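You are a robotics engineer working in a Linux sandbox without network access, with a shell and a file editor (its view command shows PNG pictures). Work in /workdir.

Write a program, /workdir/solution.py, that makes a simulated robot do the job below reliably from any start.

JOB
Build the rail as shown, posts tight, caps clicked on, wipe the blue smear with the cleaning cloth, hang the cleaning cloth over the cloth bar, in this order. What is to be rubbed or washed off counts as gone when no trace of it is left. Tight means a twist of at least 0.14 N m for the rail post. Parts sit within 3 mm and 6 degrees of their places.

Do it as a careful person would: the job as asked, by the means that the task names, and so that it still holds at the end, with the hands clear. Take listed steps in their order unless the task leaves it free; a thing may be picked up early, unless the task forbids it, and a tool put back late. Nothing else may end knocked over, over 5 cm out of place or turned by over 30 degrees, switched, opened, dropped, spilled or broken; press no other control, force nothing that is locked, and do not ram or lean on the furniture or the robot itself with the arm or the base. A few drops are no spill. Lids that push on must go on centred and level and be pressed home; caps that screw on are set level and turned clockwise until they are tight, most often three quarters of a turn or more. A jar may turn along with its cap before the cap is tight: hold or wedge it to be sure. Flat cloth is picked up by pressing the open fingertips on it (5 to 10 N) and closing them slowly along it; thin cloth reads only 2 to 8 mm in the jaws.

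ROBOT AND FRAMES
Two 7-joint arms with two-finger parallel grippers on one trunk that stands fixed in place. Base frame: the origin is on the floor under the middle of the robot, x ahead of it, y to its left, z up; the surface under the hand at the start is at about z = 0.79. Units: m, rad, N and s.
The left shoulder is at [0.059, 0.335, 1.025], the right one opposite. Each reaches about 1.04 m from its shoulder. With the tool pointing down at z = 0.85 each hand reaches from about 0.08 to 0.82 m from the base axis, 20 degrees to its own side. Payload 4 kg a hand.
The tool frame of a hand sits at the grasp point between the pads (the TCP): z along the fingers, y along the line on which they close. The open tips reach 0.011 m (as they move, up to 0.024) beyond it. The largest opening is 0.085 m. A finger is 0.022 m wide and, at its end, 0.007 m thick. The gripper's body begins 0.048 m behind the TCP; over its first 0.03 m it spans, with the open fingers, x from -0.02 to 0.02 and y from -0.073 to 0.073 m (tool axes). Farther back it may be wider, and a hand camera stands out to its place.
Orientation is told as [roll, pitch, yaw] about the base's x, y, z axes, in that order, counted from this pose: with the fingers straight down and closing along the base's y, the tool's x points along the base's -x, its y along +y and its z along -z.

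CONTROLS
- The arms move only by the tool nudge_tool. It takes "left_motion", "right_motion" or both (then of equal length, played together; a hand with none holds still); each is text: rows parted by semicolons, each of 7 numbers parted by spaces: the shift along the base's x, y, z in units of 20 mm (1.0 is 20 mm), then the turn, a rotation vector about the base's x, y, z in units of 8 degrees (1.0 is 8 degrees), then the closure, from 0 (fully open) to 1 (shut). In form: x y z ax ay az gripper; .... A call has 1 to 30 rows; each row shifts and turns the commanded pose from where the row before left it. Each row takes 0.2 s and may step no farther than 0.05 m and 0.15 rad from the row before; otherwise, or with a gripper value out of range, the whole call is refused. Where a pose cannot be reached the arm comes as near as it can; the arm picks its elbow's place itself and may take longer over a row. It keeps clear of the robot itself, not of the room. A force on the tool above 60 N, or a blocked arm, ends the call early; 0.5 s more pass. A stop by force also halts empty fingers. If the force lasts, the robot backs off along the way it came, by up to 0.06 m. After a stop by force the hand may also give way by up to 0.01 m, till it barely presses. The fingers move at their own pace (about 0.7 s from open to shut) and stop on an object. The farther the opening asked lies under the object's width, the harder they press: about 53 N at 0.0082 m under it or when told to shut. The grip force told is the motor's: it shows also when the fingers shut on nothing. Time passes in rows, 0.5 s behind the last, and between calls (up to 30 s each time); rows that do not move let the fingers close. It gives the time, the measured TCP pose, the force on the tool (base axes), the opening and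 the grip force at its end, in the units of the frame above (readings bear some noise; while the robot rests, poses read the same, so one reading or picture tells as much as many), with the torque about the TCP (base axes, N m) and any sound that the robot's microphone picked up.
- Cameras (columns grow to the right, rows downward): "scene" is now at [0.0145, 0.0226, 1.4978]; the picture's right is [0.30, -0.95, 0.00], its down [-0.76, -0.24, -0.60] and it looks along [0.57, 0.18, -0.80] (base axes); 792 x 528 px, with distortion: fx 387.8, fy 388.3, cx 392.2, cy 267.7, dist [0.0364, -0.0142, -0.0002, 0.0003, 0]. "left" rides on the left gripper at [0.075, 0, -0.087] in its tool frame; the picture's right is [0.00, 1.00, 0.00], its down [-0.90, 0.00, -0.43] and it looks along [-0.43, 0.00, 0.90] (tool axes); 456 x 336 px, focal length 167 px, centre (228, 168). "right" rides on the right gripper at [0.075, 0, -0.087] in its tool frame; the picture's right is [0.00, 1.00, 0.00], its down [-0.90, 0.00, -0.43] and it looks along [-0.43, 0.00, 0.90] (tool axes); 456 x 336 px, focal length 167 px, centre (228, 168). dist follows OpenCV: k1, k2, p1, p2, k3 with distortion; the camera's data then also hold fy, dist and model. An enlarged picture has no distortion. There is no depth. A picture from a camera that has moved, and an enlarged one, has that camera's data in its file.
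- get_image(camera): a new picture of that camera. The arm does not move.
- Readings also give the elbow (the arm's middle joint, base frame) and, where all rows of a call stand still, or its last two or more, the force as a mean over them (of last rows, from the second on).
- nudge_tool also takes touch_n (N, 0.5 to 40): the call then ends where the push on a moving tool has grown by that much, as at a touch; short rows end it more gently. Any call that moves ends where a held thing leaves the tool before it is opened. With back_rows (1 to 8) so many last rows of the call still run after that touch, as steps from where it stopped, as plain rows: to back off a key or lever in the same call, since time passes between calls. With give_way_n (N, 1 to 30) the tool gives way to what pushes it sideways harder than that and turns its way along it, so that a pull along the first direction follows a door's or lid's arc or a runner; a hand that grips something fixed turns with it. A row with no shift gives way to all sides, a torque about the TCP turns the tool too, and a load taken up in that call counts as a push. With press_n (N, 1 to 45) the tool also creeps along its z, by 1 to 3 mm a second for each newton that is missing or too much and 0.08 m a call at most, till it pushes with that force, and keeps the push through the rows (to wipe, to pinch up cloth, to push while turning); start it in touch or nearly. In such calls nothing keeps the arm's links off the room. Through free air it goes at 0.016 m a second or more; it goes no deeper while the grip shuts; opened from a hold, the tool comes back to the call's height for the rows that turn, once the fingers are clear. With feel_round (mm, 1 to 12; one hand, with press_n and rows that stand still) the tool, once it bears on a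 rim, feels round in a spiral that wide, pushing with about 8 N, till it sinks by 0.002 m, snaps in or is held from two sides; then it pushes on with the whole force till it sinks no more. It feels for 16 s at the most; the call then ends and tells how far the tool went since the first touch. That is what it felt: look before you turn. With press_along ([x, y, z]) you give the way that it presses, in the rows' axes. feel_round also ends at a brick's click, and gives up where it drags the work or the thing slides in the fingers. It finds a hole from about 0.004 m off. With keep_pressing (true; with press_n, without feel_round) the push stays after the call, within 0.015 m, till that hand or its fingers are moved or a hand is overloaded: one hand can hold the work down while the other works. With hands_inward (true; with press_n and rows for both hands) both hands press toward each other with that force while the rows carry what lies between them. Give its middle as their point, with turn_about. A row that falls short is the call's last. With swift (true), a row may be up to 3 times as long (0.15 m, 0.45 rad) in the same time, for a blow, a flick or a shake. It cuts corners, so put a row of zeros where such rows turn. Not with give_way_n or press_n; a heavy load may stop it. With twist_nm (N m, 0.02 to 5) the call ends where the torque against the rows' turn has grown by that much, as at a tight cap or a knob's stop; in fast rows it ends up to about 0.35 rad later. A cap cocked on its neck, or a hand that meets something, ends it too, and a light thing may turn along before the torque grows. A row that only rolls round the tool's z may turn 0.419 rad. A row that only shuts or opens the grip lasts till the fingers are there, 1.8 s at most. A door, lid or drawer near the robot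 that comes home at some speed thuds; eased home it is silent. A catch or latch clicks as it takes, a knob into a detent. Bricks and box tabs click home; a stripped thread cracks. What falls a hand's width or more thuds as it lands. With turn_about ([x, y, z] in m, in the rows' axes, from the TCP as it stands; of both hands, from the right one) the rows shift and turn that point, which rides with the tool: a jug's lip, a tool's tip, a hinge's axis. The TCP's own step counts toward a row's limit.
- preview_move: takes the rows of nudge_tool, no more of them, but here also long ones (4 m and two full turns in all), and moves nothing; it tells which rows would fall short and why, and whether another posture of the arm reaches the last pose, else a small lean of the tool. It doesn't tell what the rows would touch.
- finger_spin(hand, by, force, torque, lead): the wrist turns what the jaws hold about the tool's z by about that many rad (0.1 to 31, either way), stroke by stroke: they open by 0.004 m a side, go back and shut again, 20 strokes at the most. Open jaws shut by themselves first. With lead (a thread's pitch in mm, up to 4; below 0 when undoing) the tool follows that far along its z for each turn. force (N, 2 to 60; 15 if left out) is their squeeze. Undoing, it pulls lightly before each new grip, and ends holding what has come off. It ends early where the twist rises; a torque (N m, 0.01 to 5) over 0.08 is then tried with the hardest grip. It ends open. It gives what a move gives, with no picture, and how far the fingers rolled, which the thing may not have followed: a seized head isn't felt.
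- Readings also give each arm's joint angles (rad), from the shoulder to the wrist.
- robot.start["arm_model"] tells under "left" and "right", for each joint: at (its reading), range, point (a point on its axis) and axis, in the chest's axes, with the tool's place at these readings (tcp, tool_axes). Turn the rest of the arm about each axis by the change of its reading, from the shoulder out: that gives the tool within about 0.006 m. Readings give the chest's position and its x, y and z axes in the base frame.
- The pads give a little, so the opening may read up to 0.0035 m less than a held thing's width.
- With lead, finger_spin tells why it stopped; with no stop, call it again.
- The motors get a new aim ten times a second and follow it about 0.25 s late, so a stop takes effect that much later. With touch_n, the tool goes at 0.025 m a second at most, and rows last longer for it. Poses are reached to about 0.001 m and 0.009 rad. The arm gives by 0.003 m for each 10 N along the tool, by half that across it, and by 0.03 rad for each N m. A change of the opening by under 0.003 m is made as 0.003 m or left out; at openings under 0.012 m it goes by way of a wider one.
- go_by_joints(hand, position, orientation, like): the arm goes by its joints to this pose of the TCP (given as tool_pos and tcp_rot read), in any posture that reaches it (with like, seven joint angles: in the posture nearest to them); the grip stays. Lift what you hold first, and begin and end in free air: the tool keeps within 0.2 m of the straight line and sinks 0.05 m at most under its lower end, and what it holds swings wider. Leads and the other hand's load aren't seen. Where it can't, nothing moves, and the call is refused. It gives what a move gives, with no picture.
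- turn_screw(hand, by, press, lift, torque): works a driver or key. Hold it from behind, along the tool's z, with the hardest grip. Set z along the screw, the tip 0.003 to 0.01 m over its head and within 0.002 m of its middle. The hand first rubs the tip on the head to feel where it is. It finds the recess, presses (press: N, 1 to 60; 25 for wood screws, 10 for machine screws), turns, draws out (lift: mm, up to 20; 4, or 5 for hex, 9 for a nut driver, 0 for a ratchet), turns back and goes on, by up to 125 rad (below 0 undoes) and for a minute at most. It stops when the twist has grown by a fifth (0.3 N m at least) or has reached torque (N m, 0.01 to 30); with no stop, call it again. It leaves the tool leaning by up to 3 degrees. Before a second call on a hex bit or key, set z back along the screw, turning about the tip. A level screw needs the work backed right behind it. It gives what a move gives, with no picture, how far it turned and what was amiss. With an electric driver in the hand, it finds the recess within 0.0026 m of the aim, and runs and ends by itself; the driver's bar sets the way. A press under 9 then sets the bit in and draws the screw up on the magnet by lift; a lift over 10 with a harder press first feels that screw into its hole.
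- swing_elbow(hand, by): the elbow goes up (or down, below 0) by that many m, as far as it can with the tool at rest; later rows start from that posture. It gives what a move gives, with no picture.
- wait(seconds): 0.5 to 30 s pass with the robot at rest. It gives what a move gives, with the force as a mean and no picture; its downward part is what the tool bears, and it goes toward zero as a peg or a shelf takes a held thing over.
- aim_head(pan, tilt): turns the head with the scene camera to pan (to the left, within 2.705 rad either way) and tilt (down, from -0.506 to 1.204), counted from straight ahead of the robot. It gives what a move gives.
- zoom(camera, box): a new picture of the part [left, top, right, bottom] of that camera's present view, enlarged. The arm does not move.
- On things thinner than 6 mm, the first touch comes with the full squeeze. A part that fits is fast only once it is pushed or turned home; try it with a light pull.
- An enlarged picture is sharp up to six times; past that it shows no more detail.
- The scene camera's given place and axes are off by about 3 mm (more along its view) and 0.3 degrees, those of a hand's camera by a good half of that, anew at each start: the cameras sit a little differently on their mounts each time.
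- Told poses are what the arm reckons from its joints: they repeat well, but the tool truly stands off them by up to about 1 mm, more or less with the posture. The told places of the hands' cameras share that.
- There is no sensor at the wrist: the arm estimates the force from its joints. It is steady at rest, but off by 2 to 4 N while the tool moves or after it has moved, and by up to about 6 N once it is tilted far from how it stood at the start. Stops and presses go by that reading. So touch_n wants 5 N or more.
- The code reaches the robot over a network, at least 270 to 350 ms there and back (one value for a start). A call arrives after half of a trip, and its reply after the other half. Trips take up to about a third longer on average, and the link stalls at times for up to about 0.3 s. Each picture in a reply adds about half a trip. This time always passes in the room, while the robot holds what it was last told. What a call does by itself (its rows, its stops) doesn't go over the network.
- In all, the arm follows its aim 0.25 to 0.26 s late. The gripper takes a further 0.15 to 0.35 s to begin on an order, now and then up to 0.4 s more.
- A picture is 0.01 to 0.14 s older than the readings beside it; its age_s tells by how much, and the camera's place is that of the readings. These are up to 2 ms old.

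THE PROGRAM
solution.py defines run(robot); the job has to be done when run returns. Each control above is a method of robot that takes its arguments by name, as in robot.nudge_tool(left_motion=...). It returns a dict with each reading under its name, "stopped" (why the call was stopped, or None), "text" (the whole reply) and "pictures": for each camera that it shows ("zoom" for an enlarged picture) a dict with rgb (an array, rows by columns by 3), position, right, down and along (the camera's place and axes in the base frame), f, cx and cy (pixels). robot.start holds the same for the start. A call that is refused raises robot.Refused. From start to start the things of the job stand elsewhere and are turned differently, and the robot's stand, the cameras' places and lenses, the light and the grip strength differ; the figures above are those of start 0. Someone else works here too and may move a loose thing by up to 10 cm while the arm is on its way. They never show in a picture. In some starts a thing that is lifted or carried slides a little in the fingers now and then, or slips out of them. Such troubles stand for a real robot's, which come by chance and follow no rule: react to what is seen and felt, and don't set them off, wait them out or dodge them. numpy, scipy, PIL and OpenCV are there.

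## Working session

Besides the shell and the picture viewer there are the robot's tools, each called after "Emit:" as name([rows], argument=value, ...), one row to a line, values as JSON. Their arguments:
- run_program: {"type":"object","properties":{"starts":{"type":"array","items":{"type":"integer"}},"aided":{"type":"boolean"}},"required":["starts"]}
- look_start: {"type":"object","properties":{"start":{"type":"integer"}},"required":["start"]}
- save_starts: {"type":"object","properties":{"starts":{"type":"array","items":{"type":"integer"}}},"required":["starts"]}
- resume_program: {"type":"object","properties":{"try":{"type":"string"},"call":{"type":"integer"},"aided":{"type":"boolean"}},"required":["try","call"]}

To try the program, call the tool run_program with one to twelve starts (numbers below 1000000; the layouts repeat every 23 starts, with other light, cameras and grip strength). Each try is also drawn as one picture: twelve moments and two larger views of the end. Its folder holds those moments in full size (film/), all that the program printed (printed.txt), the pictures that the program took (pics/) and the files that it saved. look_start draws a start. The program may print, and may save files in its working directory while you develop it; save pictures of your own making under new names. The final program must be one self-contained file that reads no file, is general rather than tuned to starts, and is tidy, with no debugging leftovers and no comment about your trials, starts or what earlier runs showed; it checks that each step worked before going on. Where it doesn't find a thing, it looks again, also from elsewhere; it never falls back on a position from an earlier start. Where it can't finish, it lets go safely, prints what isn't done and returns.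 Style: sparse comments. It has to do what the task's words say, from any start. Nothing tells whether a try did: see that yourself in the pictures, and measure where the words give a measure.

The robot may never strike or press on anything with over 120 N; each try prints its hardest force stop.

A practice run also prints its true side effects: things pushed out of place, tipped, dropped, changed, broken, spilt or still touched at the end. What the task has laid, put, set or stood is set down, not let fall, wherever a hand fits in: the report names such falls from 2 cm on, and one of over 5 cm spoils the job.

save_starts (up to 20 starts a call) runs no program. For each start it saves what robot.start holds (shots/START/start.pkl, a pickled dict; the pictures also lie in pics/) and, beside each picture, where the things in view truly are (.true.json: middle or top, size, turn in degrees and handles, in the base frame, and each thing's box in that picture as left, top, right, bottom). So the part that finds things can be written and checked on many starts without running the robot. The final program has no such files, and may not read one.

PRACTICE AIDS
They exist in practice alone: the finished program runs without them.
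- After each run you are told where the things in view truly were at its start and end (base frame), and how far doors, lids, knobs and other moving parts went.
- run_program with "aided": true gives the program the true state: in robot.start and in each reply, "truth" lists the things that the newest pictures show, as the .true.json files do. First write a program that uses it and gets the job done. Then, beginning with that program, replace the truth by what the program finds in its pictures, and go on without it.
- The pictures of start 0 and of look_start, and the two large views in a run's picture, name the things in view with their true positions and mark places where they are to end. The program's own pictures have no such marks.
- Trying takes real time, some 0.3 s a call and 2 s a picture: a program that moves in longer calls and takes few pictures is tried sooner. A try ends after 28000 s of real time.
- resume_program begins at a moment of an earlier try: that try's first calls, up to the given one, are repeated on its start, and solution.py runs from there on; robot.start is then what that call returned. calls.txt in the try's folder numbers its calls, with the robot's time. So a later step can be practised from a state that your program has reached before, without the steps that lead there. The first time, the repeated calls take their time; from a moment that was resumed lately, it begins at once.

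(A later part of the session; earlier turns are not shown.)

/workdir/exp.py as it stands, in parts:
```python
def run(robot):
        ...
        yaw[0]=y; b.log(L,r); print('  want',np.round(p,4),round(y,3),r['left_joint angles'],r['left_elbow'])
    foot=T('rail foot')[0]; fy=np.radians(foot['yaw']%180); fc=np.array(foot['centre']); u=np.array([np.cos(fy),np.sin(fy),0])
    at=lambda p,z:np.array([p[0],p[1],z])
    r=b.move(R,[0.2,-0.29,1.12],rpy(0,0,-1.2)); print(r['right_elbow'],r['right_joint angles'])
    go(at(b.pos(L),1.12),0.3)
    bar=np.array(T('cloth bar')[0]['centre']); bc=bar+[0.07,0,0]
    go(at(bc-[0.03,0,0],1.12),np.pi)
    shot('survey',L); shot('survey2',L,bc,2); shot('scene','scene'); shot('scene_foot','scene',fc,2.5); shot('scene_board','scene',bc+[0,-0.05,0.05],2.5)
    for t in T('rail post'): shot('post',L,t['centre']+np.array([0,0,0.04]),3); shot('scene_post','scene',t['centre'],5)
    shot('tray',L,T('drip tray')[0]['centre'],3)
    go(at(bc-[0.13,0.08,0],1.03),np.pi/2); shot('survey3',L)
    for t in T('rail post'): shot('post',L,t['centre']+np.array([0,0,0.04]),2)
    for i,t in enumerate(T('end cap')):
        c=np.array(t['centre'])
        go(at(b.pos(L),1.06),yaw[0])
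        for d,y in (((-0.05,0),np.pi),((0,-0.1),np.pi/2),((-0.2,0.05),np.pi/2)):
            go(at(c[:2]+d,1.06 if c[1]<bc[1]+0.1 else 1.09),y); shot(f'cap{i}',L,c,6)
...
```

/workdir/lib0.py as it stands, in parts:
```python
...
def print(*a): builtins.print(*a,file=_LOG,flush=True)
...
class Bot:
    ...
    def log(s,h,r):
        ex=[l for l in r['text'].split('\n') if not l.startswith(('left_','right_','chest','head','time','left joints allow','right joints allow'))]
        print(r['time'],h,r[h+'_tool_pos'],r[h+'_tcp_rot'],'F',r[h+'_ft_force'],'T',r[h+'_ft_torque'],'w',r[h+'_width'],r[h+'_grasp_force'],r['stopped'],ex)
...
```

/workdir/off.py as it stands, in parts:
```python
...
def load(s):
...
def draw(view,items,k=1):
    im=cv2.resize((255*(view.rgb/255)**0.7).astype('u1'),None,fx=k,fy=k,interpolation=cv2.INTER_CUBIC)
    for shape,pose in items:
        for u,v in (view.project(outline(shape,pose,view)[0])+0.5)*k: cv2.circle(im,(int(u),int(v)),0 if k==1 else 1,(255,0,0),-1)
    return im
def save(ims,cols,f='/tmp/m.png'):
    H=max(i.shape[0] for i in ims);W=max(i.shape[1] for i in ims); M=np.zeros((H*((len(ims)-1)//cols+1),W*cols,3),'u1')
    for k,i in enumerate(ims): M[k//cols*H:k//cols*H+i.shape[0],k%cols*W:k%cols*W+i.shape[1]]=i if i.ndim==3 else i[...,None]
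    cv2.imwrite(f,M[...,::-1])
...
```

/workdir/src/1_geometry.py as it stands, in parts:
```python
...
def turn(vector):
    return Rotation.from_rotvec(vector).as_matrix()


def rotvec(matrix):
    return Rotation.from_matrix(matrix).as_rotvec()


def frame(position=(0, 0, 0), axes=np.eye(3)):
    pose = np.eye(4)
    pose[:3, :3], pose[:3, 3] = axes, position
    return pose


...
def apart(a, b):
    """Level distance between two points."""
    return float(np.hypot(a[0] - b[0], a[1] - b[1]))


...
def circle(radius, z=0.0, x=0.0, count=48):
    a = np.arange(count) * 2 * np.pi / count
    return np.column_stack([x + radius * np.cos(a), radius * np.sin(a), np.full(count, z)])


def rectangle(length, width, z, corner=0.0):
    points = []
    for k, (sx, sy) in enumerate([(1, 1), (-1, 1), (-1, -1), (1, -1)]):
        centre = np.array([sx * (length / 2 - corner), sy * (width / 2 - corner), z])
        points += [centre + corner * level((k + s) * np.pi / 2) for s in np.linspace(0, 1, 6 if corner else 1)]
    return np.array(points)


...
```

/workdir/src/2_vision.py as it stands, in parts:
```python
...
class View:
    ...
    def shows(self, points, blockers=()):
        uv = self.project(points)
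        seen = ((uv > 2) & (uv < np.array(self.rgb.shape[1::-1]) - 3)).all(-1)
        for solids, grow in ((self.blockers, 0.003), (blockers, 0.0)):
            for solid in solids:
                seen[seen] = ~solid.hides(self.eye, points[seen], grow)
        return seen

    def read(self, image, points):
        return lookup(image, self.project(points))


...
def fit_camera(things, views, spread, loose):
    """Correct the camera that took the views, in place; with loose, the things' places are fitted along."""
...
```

View /tmp/m.png

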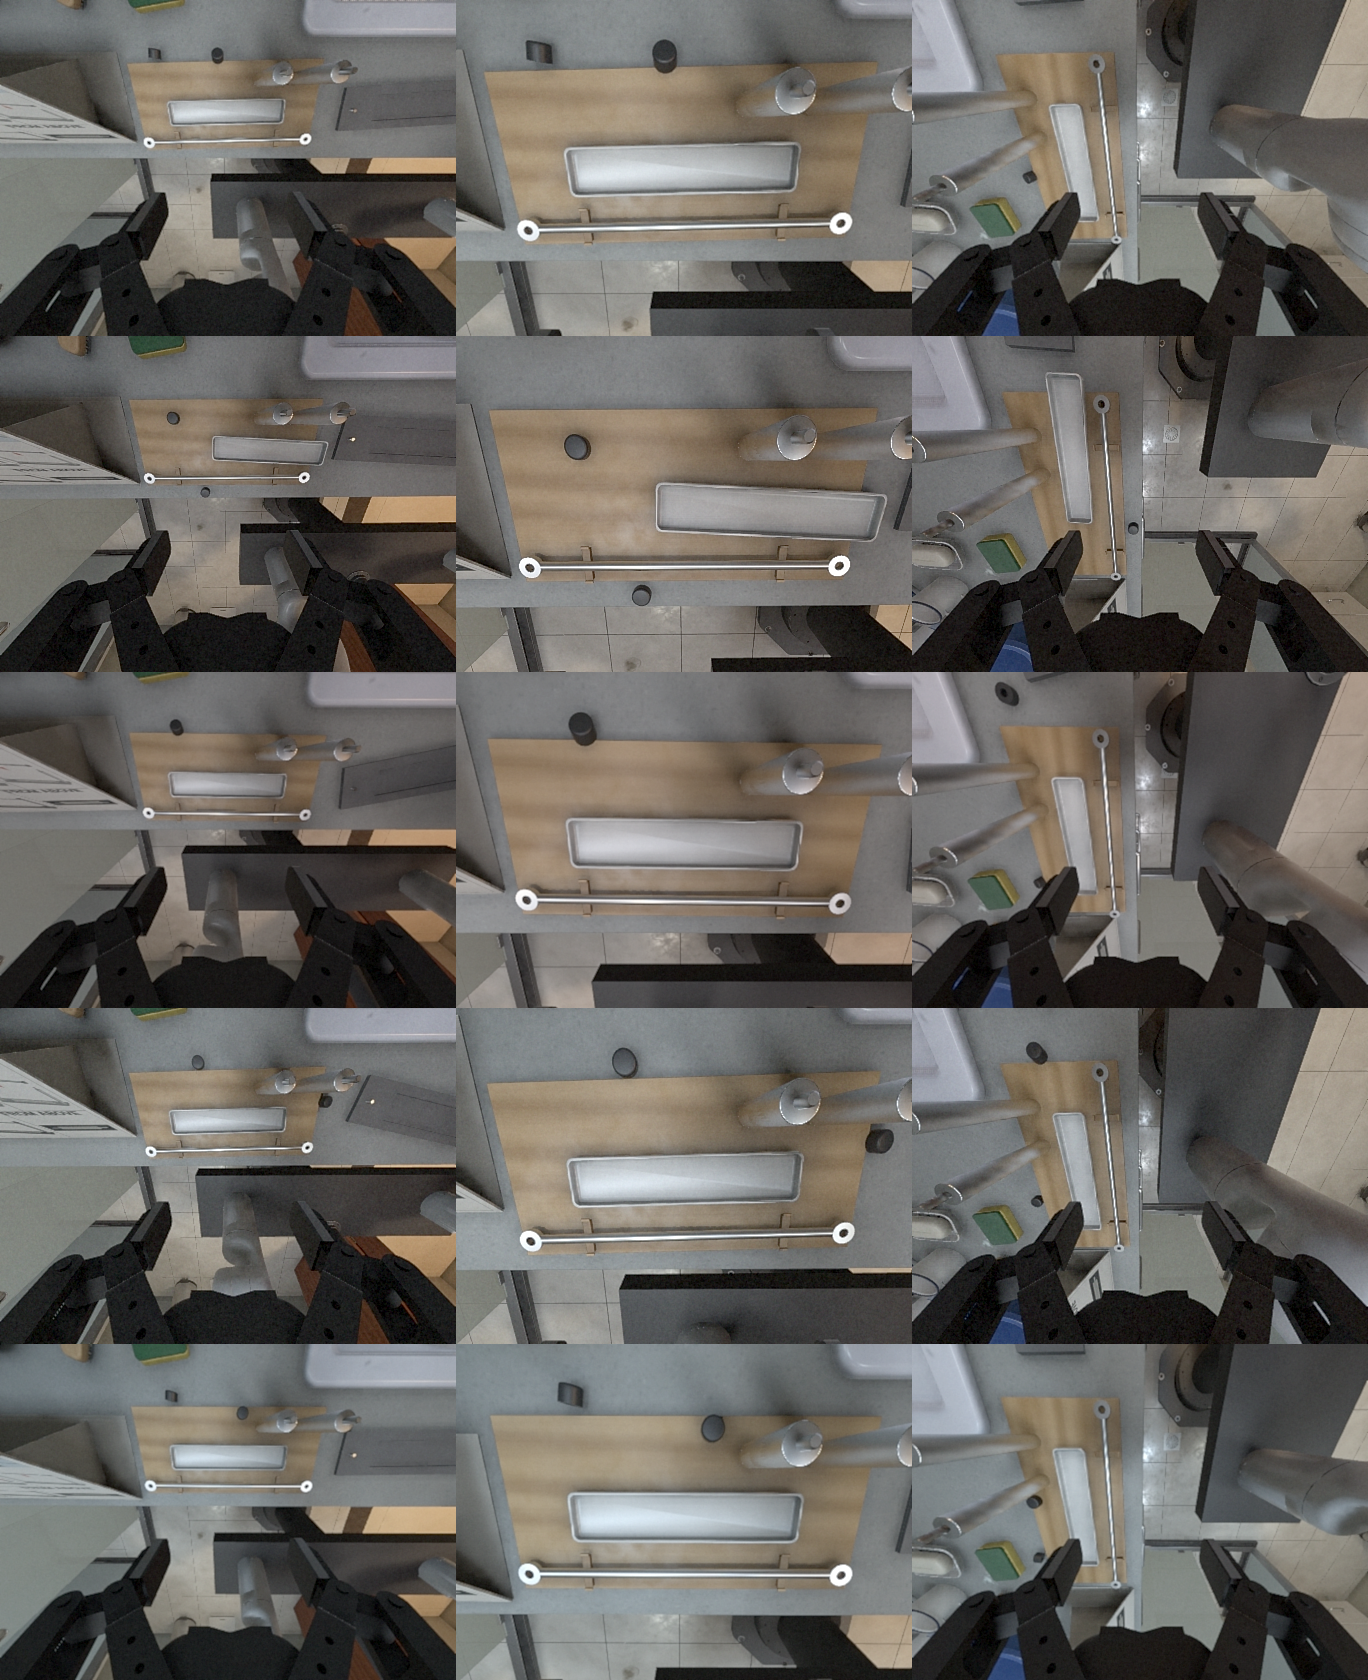

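View /tmp/m2.png

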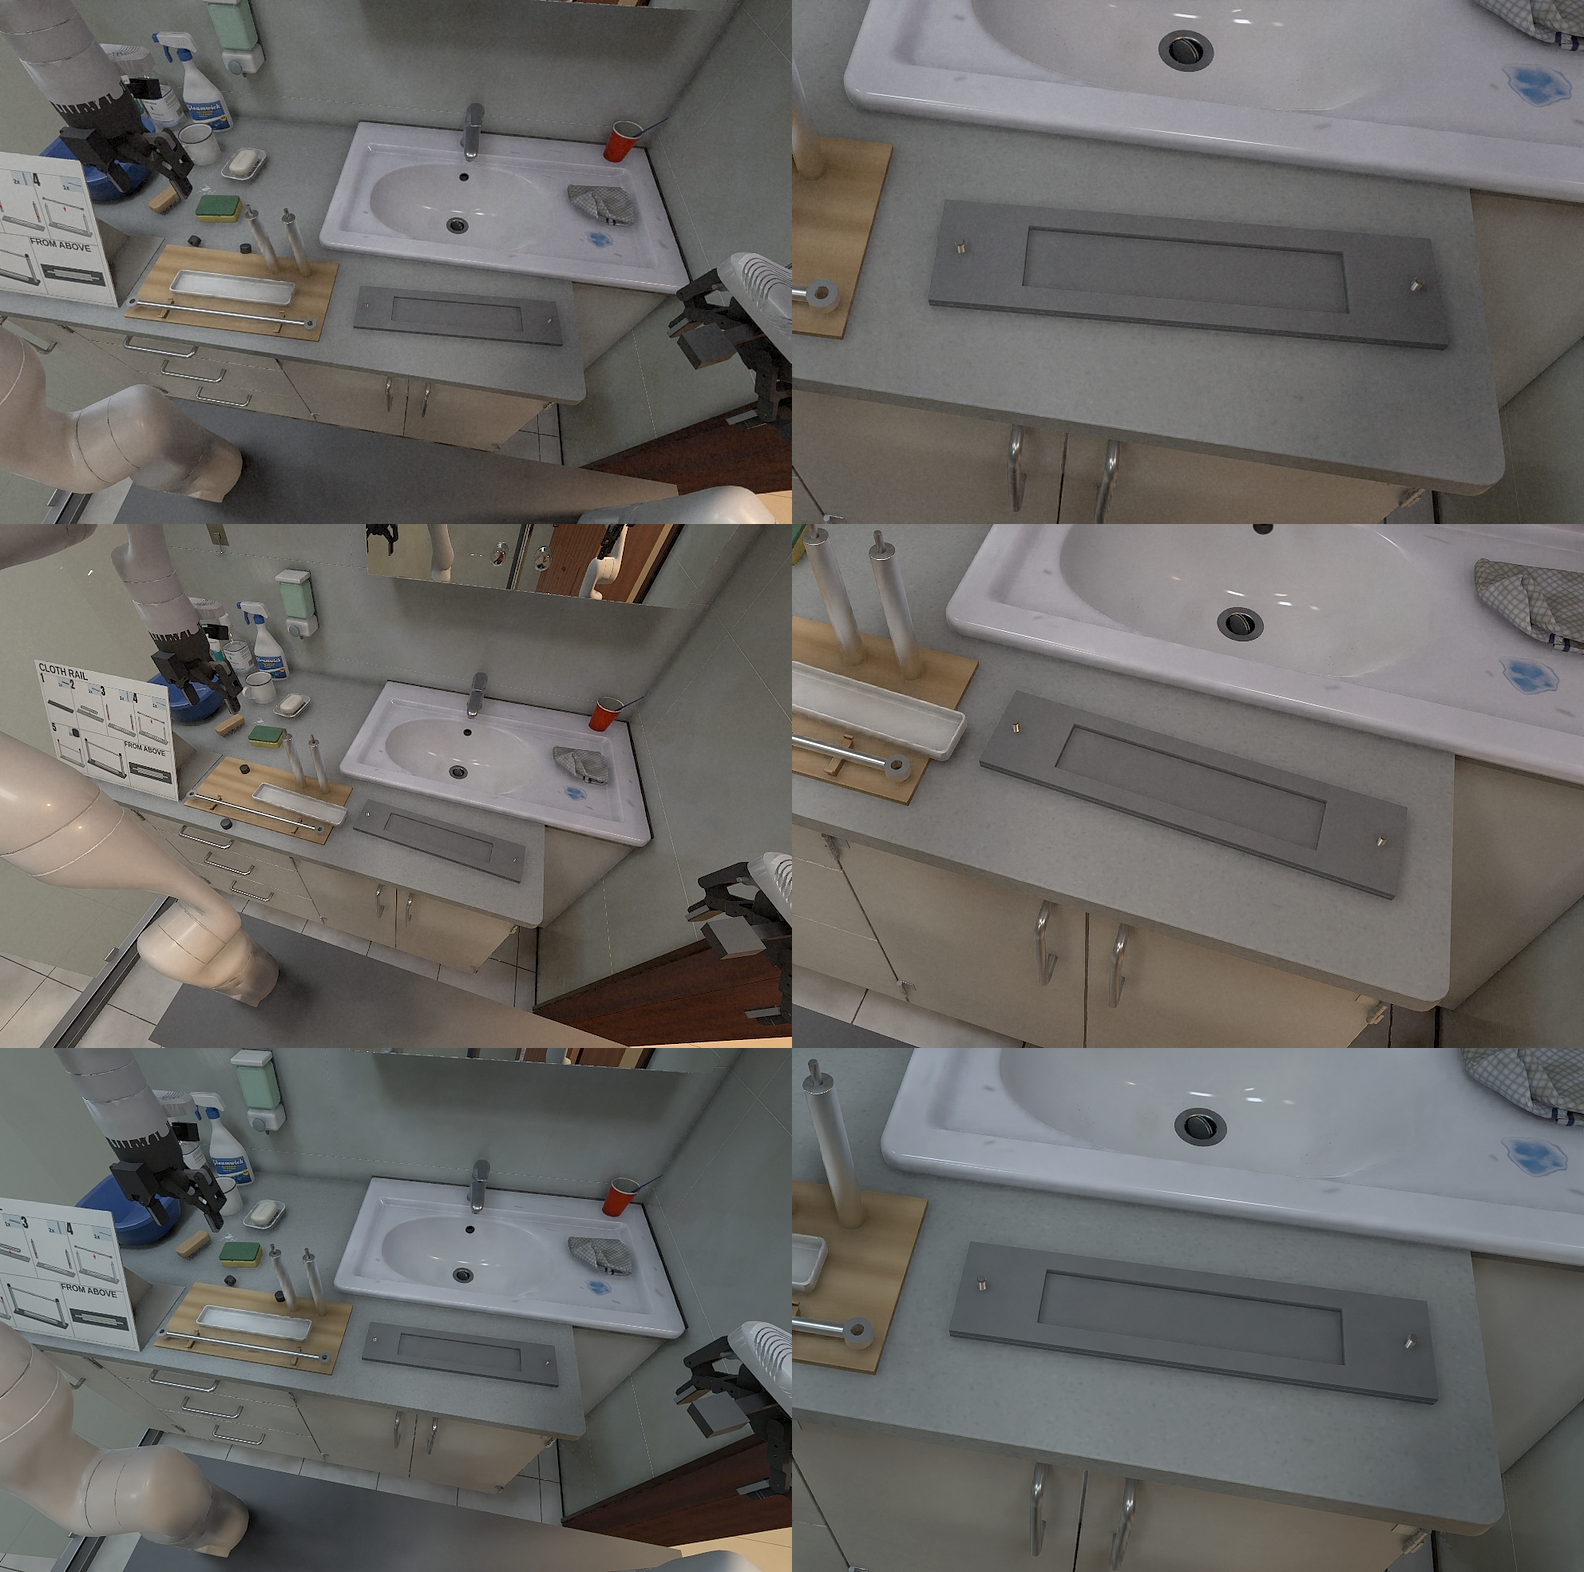

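```bash
cd /workdir && cat > t2.py <<'E'
from off import *
ims=[]
for s in (1,4,11,14,18):
    V,T,cor=load(s)
    ims+=[draw(v,[])[68:268,108:348] for k in ('cap0','cap1') for v in V[k]]
save(ims,6)
E
python3 t2.py
```

```text
(no output)
```

View /tmp/m.png

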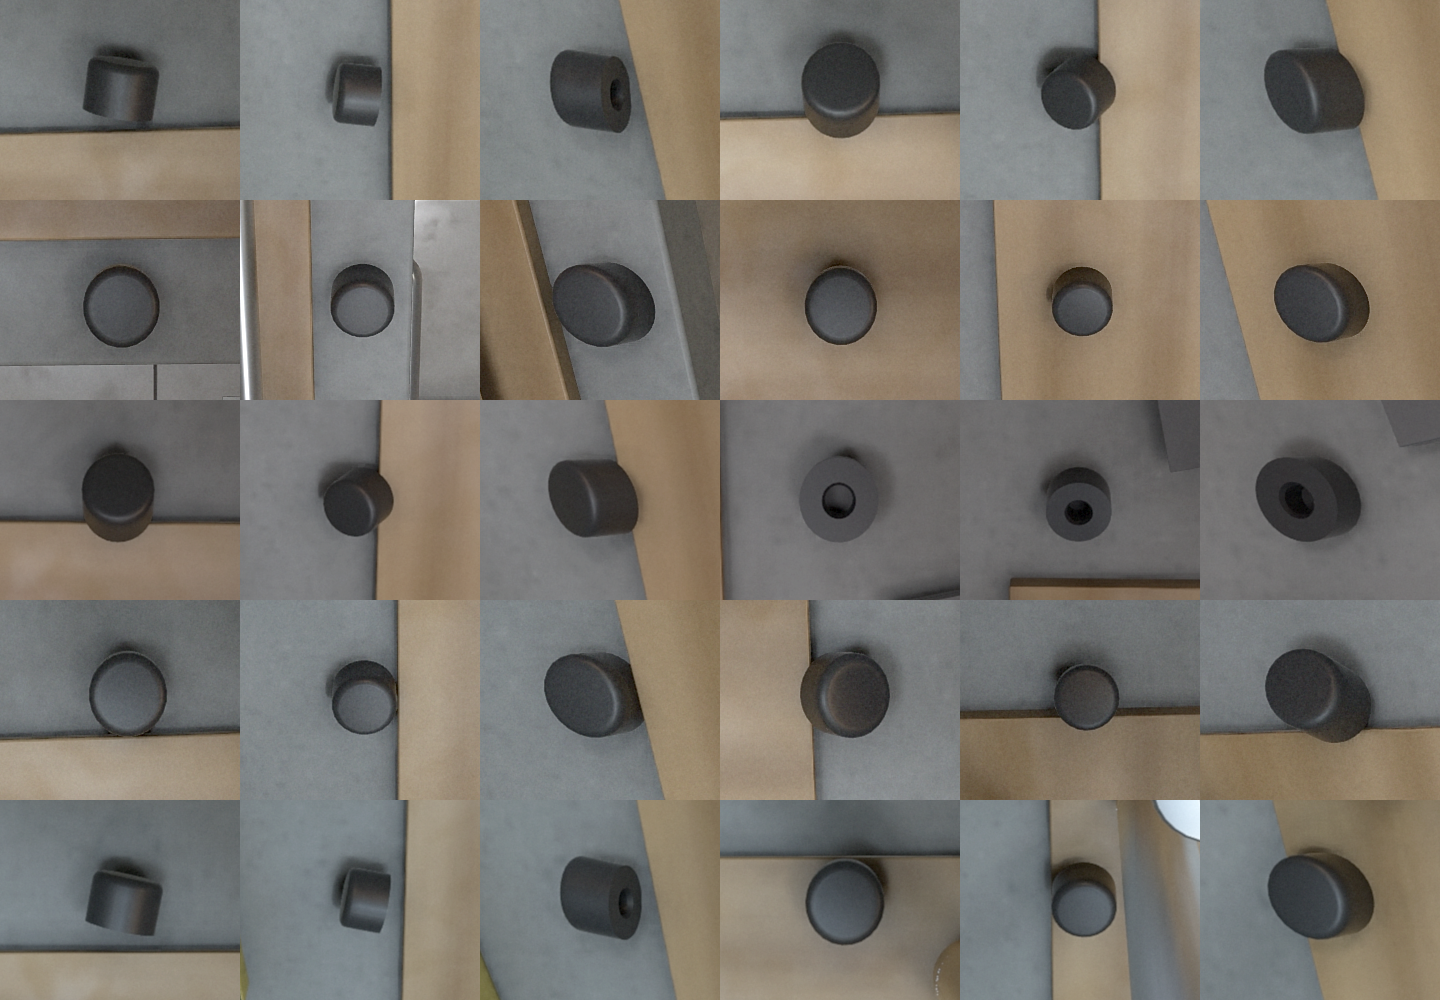

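```bash
cd /workdir && cat > src/3_search.py <<'E'


# ---------------------------------------------------------------- searching the counter

CELL = 0.002
WORKTOP = ((0.16, 0.72), (-0.48, 0.8))
LYING = turn(np.pi / 2 * Y)


def around(point, reach):
    return tuple((point[k] - reach, point[k] + reach) for k in range(2))


def plan_grid(area, z, cell=CELL):
    xs, ys = (np.arange(low, high, cell) for low, high in area)
    return np.stack(np.broadcast_arrays(xs[:, None], ys[None], z), -1)


def plan_view(view, grid, blockers=()):
    """The picture as seen from above on a level grid, and where it shows that grid."""
    seen = view.shows(grid[::3, ::3], blockers).repeat(3, 0).repeat(3, 1)[:grid.shape[0], :grid.shape[1]]
    return view.read(view.tone, grid), ndimage.binary_erosion(seen, iterations=2, border_value=1)


def edge_field(views, grid, blockers):
    """Direction of the edges on a grid as a doubled angle, of size 1 on a clear edge."""
    total, count = 0, 0.2
    for view in views:
        image, seen = plan_view(view, grid, blockers)
        if seen.any():
            field = ((cv2.Scharr(image, -1, 0, 1) + 1j * cv2.Scharr(image, -1, 1, 0)) ** 2).sum(-1)
            size = np.abs(field)
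            total += seen * field / (ndimage.maximum_filter(size, 3) + 12 * np.percentile(size[seen], 30) + 1)
        count = count + seen
    return (total / count).astype(np.complex64)


def peaks(score, count, spacing):
    rows, columns = np.nonzero((score == ndimage.maximum_filter(score, int(spacing / CELL) | 1)) & (score > 0))
    order = np.argsort(-score[rows, columns])[:count]
    return list(zip(rows[order], columns[order]))


def search(loops, z, views, area=WORKTOP, turns=(0, np.pi), count=3, blockers=()):
    """The level poses at height z at which the given loops lie best on edges."""
    size = max(np.linalg.norm(loop[:, :2], axis=1).max() for loop in loops)
    grid = plan_grid([(low - size, high + size) for low, high in area], z)
    field = edge_field(views, grid, blockers)
    shape = [fft.next_fast_len(n) for n in field.shape]
    spectrum = fft.fft2(field, shape)
    points, weights = [], []
    for loop in loops:
        corners = np.append(loop[:, 0] + 1j * loop[:, 1], loop[0, 0] + 1j * loop[0, 1])
        run = np.concatenate([[0], np.cumsum(np.abs(np.diff(corners)))])
        at = np.arange(CELL / 4, run[-1], CELL / 2)
        points.append(np.interp(at, run, corners))
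        weights.append(-np.exp(2j * np.angle(np.diff(corners)))[np.searchsorted(run, at) - 1] / np.sqrt(len(at)))
    points, weights = np.concatenate(points) / CELL, np.concatenate(weights)
    margin = int(size / CELL)
    inner = np.s_[margin:field.shape[0] - margin, margin:field.shape[1] - margin]
    best, best_angle = np.zeros((2,) + field[inner].shape)
    for angle in np.arange(turns[0], turns[1] + 1e-6, 1.5 * CELL / size):
        template, placed = np.zeros(shape, np.complex64), np.round(points * np.exp(1j * angle))
        np.add.at(template, (placed.real.astype(int), placed.imag.astype(int)), weights * np.exp(2j * angle))
        score = fft.ifft2(spectrum * fft.fft2(template).conj()).real[inner] / np.abs(weights).sum()
        best_angle[score > best] = angle
        best = np.maximum(best, score)
    search.scores = [round(best[k], 2) for k in peaks(best, count, 0.02)]
    return [frame(grid[inner][k], turn(best_angle[k] * Z)) for k in peaks(best, count, 0.02)]


def dark_spots(views, area, count, blockers=()):
    """Places where something of a cap's size is darker than all that surrounds it."""
    grid = plan_grid(area, COUNTER + 0.013)
    total, seen_by = 0, 0.5
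    for view in views:
        image, seen = plan_view(view, grid, blockers)
        light = np.log(image.mean(-1))
        soft = cv2.GaussianBlur(light, (0, 0), 1.5)
        ring = np.sort([np.roll(soft, np.round(p[:2] / CELL).astype(int), (0, 1)) for p in circle(0.024, count=12)], 0)
        total = total + seen * np.clip(ring[1] - cv2.GaussianBlur(light, (0, 0), 3), -0.1, 0.4)
        seen_by = seen_by + seen
    score = cv2.GaussianBlur(total / seen_by, (0, 0), 1)
    search.scores = [round(score[k], 2) for k in peaks(score, count, 0.03)]
    return [grid[k] for k in peaks(score - 0.03, count, 0.03)]
E
cat > t2.py <<'E'
from off import *
for s in (1,4,11,14,18):
    V,T,cor=load(s)
    sv=V['scene_foot']+V['scene_board']; hv=V['survey2']+V['survey']
    print(s)
    for name,loops,z,vs,kw in (('rail foot',[r for r,_ in FOOT.rims],.804,V['scene'],{}),('rail foot',[r for r,_ in FOOT.rims],.804,sv,{}),('parts board',[r for r,_ in BOARD.rims],.798,V['scene'],dict(turns=(1.2,1.9))),('drip tray',[TRAY.rims[0][0]],.816,sv+hv,{}),
        ('cloth bar',[rectangle(.352,.012,0)]+[circle(r,0,x) for r in(.0115,.005) for x in STUDS],.818,sv+hv,{}),
        ('rail post',[circle(POST_RADIUS)],.978,sv+hv,dict(turns=(0,0),count=4))):
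        t=time.time(); P=search(loops,z,vs,**kw)
        print('  ',name,[round(1000*min(apart(p[:3,3],q[:3,3]) for q in T[name])) for p in P],np.array(search.scores),round(time.time()-t,1))
    for vs in (sv,hv,sv+hv):
        t=time.time();P=dark_spots(vs,WORKTOP,6); print('   cap',[round(1000*min(apart(p,q[:3,3]) for q in T['end cap'])) for p in P],np.array(search.scores),round(time.time()-t,1))
E
python3 t2.py
```

```text
1
   rail foot [8, 58, 37] [0.47 0.37 0.36] 1.5
   rail foot [8, 25, 54] [0.47 0.42 0.4 ] 1.5
   parts board [11, 468, 41] [0.5  0.41 0.39] 0.5
   drip tray [318, 2, 577] [0.43 0.42 0.4 ] 0.8
   cloth bar [4, 376, 616] [0.33 0.3  0.27] 1.3
   rail post [301, 231, 3, 270] [0.57 0.27 0.26 0.25] 0.2
   cap [10, 12, 489, 136, 131, 212] [0.26 0.26 0.25 0.18 0.17 0.15] 0.1
   cap [4, 3, 280, 235, 262, 194] [0.32 0.25 0.15 0.1  0.1  0.1 ] 0.1
   cap [3, 489, 136, 6, 212, 252] [0.26 0.25 0.18 0.18 0.15 0.11] 0.2
4
   rail foot [4, 37, 42] [0.57 0.45 0.44] 1.4
   rail foot [4, 37, 34] [0.59 0.46 0.45] 1.4
   parts board [4, 510, 469] [0.46 0.43 0.41] 0.5
   drip tray [5, 28, 365] [0.54 0.42 0.4 ] 0.9
   cloth bar [3, 652, 620] [0.36 0.29 0.28] 1.4
   rail post [335, 4, 253, 243] [0.54 0.32 0.32 0.3 ] 0.2
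   cap [610, 4, 7, 183, 188, 69] [0.24 0.24 0.2  0.15 0.15 0.11] 0.1
   cap [5, 1, 199, 170, 324, 188] [0.23 0.22 0.18 0.12 0.11 0.09] 0.1
   cap [2, 610, 3, 188, 170, 215] [0.26 0.24 0.22 0.14 0.12 0.11] 0.2
11
   rail foot [476, 490, 604] [0.29 0.29 0.28] 1.4
   rail foot [478, 490, 567] [0.28 0.28 0.26] 1.3
   parts board [437, 423, 60] [0.35 0.32 0.3 ] 0.5
   drip tray [1, 36, 75] [0.57 0.42 0.42] 0.9
   cloth bar [3, 376, 372] [0.35 0.27 0.26] 1.2
   rail post [129, 147, 123, 283] [0.32 0.28 0.24 0.24] 0.2
   cap [10, 189, 220, 313, 204, 336] [0.26 0.16 0.15 0.13 0.12 0.09] 0.1
   cap [2, 282, 272, 146, 165, 180] [0.32 0.17 0.12 0.11 0.09 0.08] 0.1
   cap [6, 189, 220, 282, 313, 204] [0.33 0.16 0.15 0.13 0.13 0.12] 0.2
14
   rail foot [2, 77, 17] [0.58 0.4  0.38] 1.4
   rail foot [3, 77, 75] [0.58 0.43 0.4 ] 1.4
   parts board [5, 29, 31] [0.47 0.37 0.35] 0.5
   drip tray [2, 331, 598] [0.55 0.45 0.42] 0.8
   cloth bar [2, 675, 698] [0.31 0.27 0.27] 1.3
   rail post [291, 163, 5, 211] [0.59 0.29 0.27 0.27] 0.2
   cap [3, 3, 325, 217, 588, 683] [0.3  0.26 0.25 0.21 0.16 0.15] 0.1
   cap [6, 243, 7, 312, 126, 288] [0.32 0.27 0.19 0.15 0.12 0.11] 0.1
   cap [1, 325, 5, 216, 243, 588] [0.33 0.25 0.24 0.2  0.19 0.16] 0.2
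18
   rail foot [6, 85, 88] [0.6  0.45 0.43] 1.3
   rail foot [6, 74, 75] [0.63 0.43 0.42] 1.3
   parts board [8, 511, 415] [0.48 0.45 0.41] 0.5
   drip tray [313, 2, 60] [0.47 0.44 0.39] 0.9
   cloth bar [6, 630, 618] [0.35 0.31 0.31] 1.3
   rail post [303, 244, 3, 548] [0.51 0.28 0.26 0.25] 0.2
   cap [12, 12, 452, 149, 222, 153] [0.26 0.25 0.24 0.18 0.12 0.12] 0.1
   cap [6, 6, 283, 222, 77, 316] [0.25 0.13 0.12 0.11 0.1  0.1 ] 0.1
   cap [452, 7, 6, 153, 150, 316] [0.24 0.24 0.13 0.12 0.1  0.1 ] 0.2
```

```bash
cd /workdir && cat > t3.py <<'E'
from off import *
ims=[]
def col(f):
    hsv=np.stack([(np.angle(f)%(2*np.pi))/2/np.pi*180,np.full(f.shape,200),np.clip(np.abs(f),0,1)*255],-1).astype('u1'); return cv2.cvtColor(hsv,cv2.COLOR_HSV2RGB)[::-1,::-1]
for s in (1,11):
    V,T,cor=load(s)
    ims+=[draw(V['scene'][0],[])[100:420],col(edge_field(V['scene'],plan_grid(WORKTOP,.804),()))]
    ims+=[col(edge_field(V['scene_board']+V['scene_foot'],plan_grid(WORKTOP,.978),())),col(edge_field(V['survey2'],plan_grid(WORKTOP,.818),()))]
save(ims,2)
E
python3 t3.py
```

```text
(no output)
```

View /tmp/m.png

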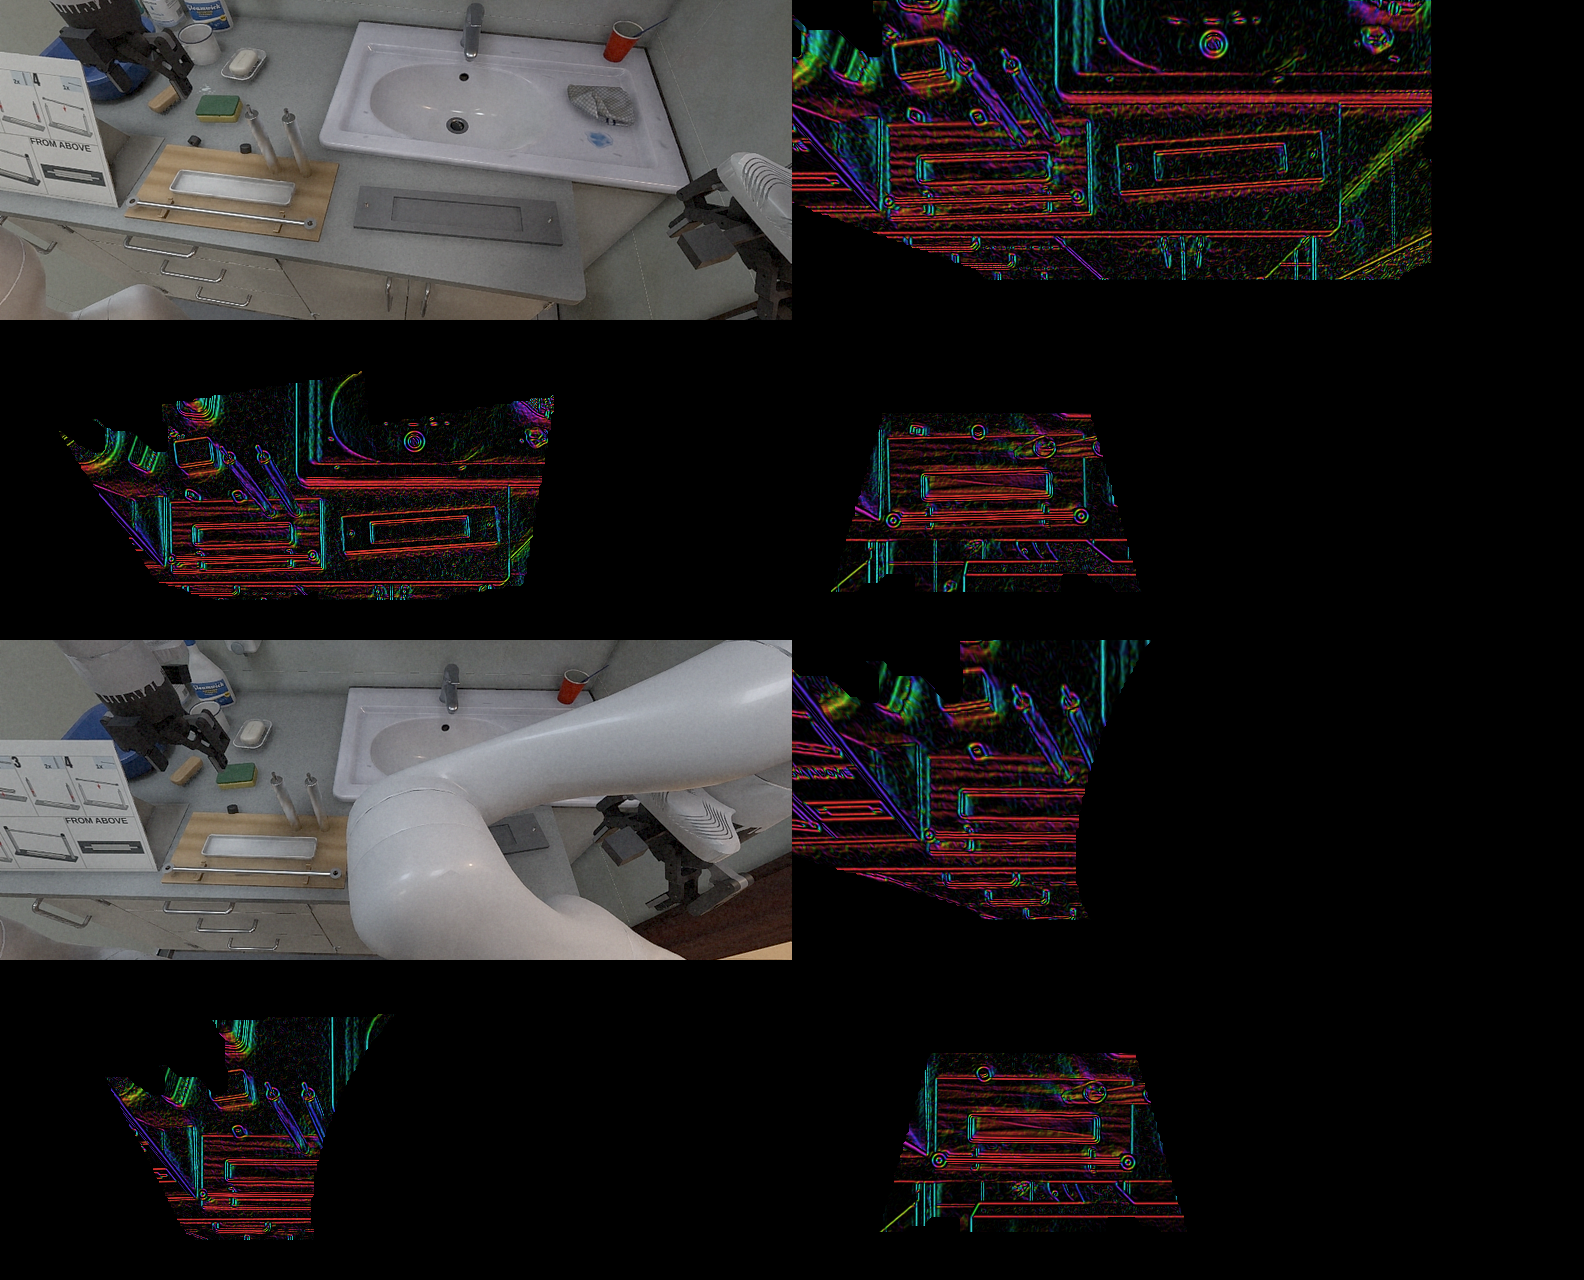

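```bash
cd /workdir && cat > t3.py <<'E'
from off import *
st=pickle.load(open('shots/0/start.pkl','rb'))
for h in('left','right'):
    m=st['arm_model'][h]
    print([ (j['range']) for j in (m['joints'] if 'joints' in m else m)] if not isinstance(m,list) else m)
ims=[]
for s in (18,4):
    V,T,cor=load(s)
    P,q=fit_camera([(FOOT,T['rail foot'][0])],V['cal'],np.array([.002]*3+[.004]*3),True)
    things=[(FOOT,T['rail foot'][0]),(BOARD,T['parts board'][0]),(TRAY,T['drip tray'][0]),(BAR,T['cloth bar'][0])]+[(POST,p) for p in T['rail post']]
    _,q=fit_camera(things,V['scene_foot']+V['scene_board']+V['scene_post'],np.array([.004]*3+[.006]*3),False); print(q,cor['scene'][:3,3],rotvec(cor['scene'][:3,:3]))
    def ortho(v,z,area,c=.001):
        g=plan_grid(area,z,c); im=(255*(v.read(v.rgb,g)/255)**.7).astype('u1')[::-1,::-1].copy()
        for x in np.arange(.2,1.2,.1):
            r=int((area[0][1]-x)/c); cv2.line(im,(0,r),(12,r),(255,0,0)); cv2.putText(im,f'{x:.1f}',(14,r),0,.4,(255,0,0))
            for y in np.arange(-.7,1,.1): cv2.circle(im,(int((area[1][1]-y)/c),r),1,(255,0,0),-1)
        for y in np.arange(-.7,1,.1): cv2.putText(im,f'{y:.1f}',(int((area[1][1]-y)/c),12),0,.4,(255,0,0))
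        return im
    if s==18:
        ims+=[ortho(V['scene'][0],.81,((.25,1.1),(-.65,.85))),ortho(V['survey'][0],.81,((.25,.7),(-.65,.85))),ortho(V['survey3'][0],.81,((.4,.8),(-.65,.85)))]
save(ims,1)
E
python3 t3.py
```

```text
Traceback (most recent call last):
  File "/workdir/t3.py", line 5, in <module>
    print([ (j['range']) for j in (m['joints'] if 'joints' in m else m)] if not isinstance(m,list) else m)
             ~^^^^^^^^^
TypeError: string indices must be integers, not 'str'
```

View /tmp/m.png

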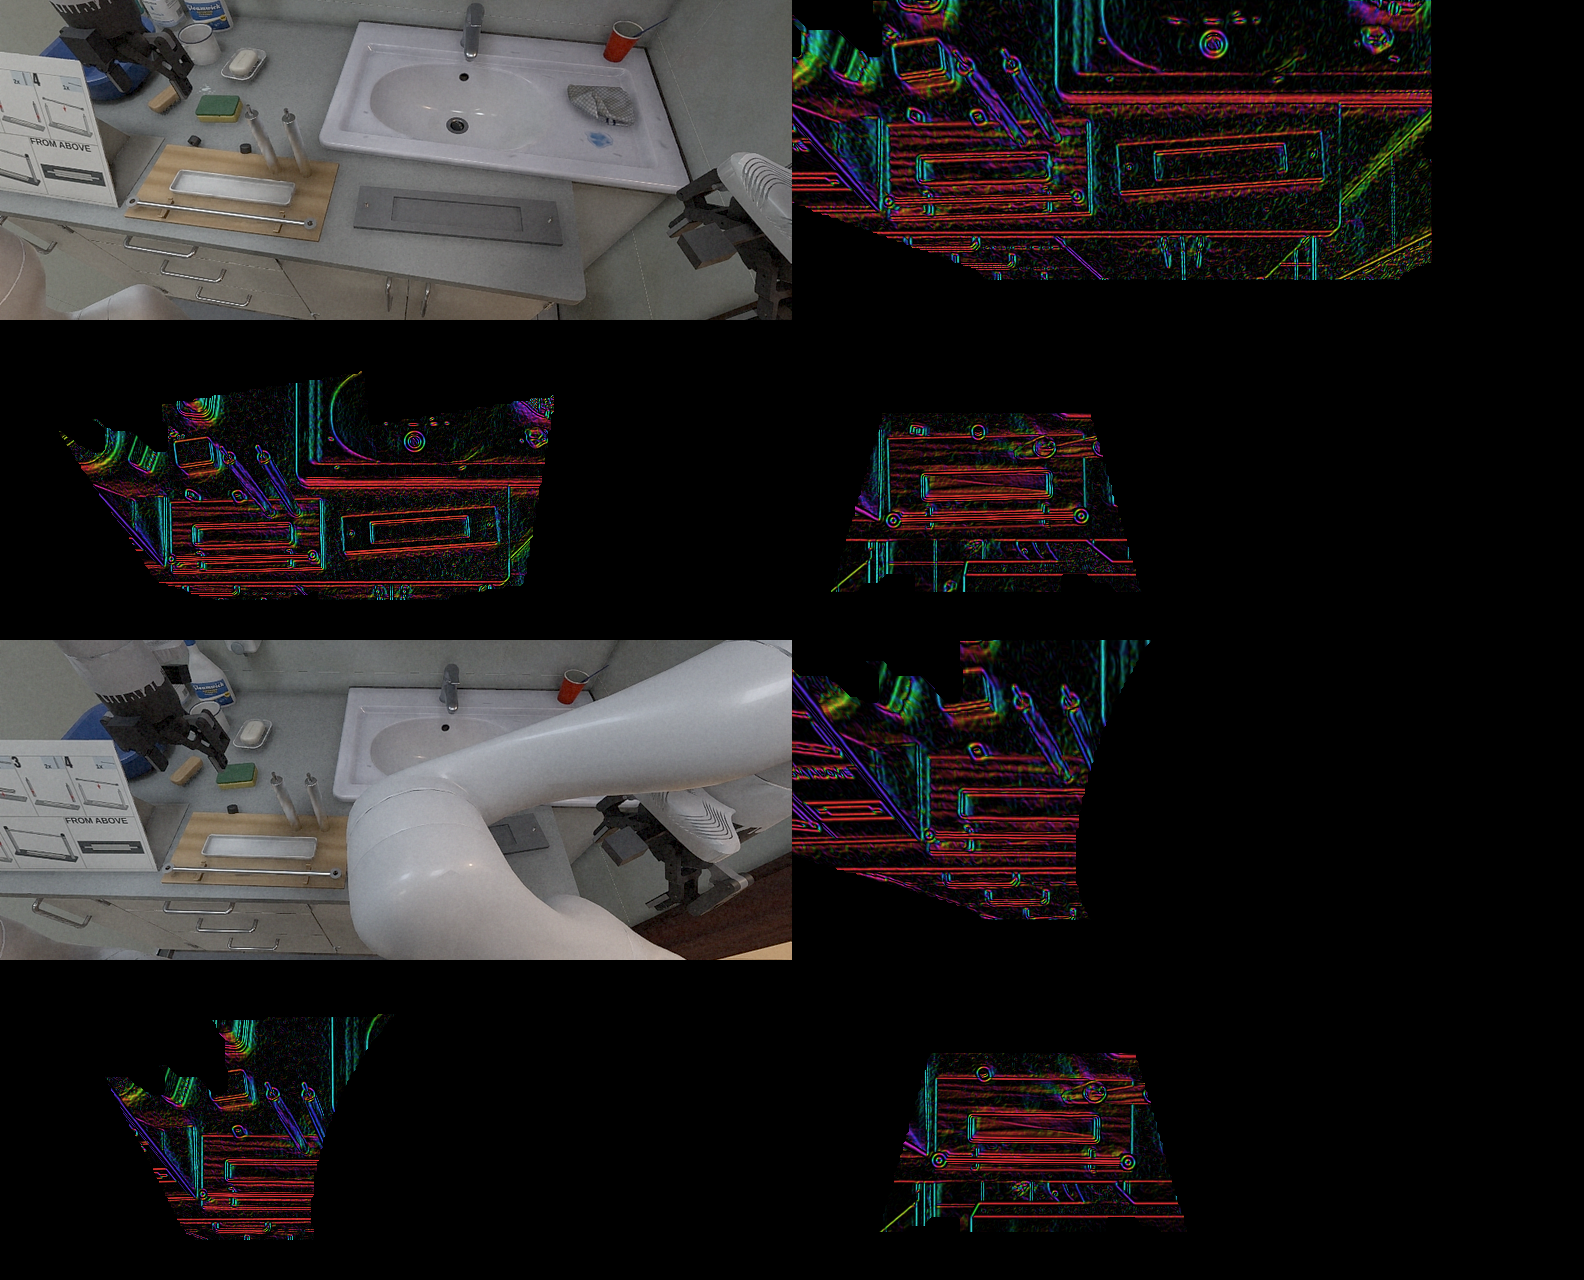

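```bash
cd /workdir && sed -i "5s/.*/    print(m['range'])/" t3.py && python3 t3.py
```

```text
[[-3.05433, 3.05433], [-2.19911, 2.19911], [-3.05433, 3.05433], [0.03491, 2.53073], [-3.05433, 3.05433], [-2.04204, 2.04204], [-3.05433, 3.05433]]
[[-3.05433, 3.05433], [-2.19911, 2.19911], [-3.05433, 3.05433], [0.03491, 2.53073], [-3.05433, 3.05433], [-2.04204, 2.04204], [-3.05433, 3.05433]]
0.7028313136930473 [0.0026 0.0013 0.0028] [ 0.0072 -0.0006  0.0049]
0.6816211211092827 [ 0.0008  0.0008 -0.0019] [-0.0025  0.0024  0.0066]
```

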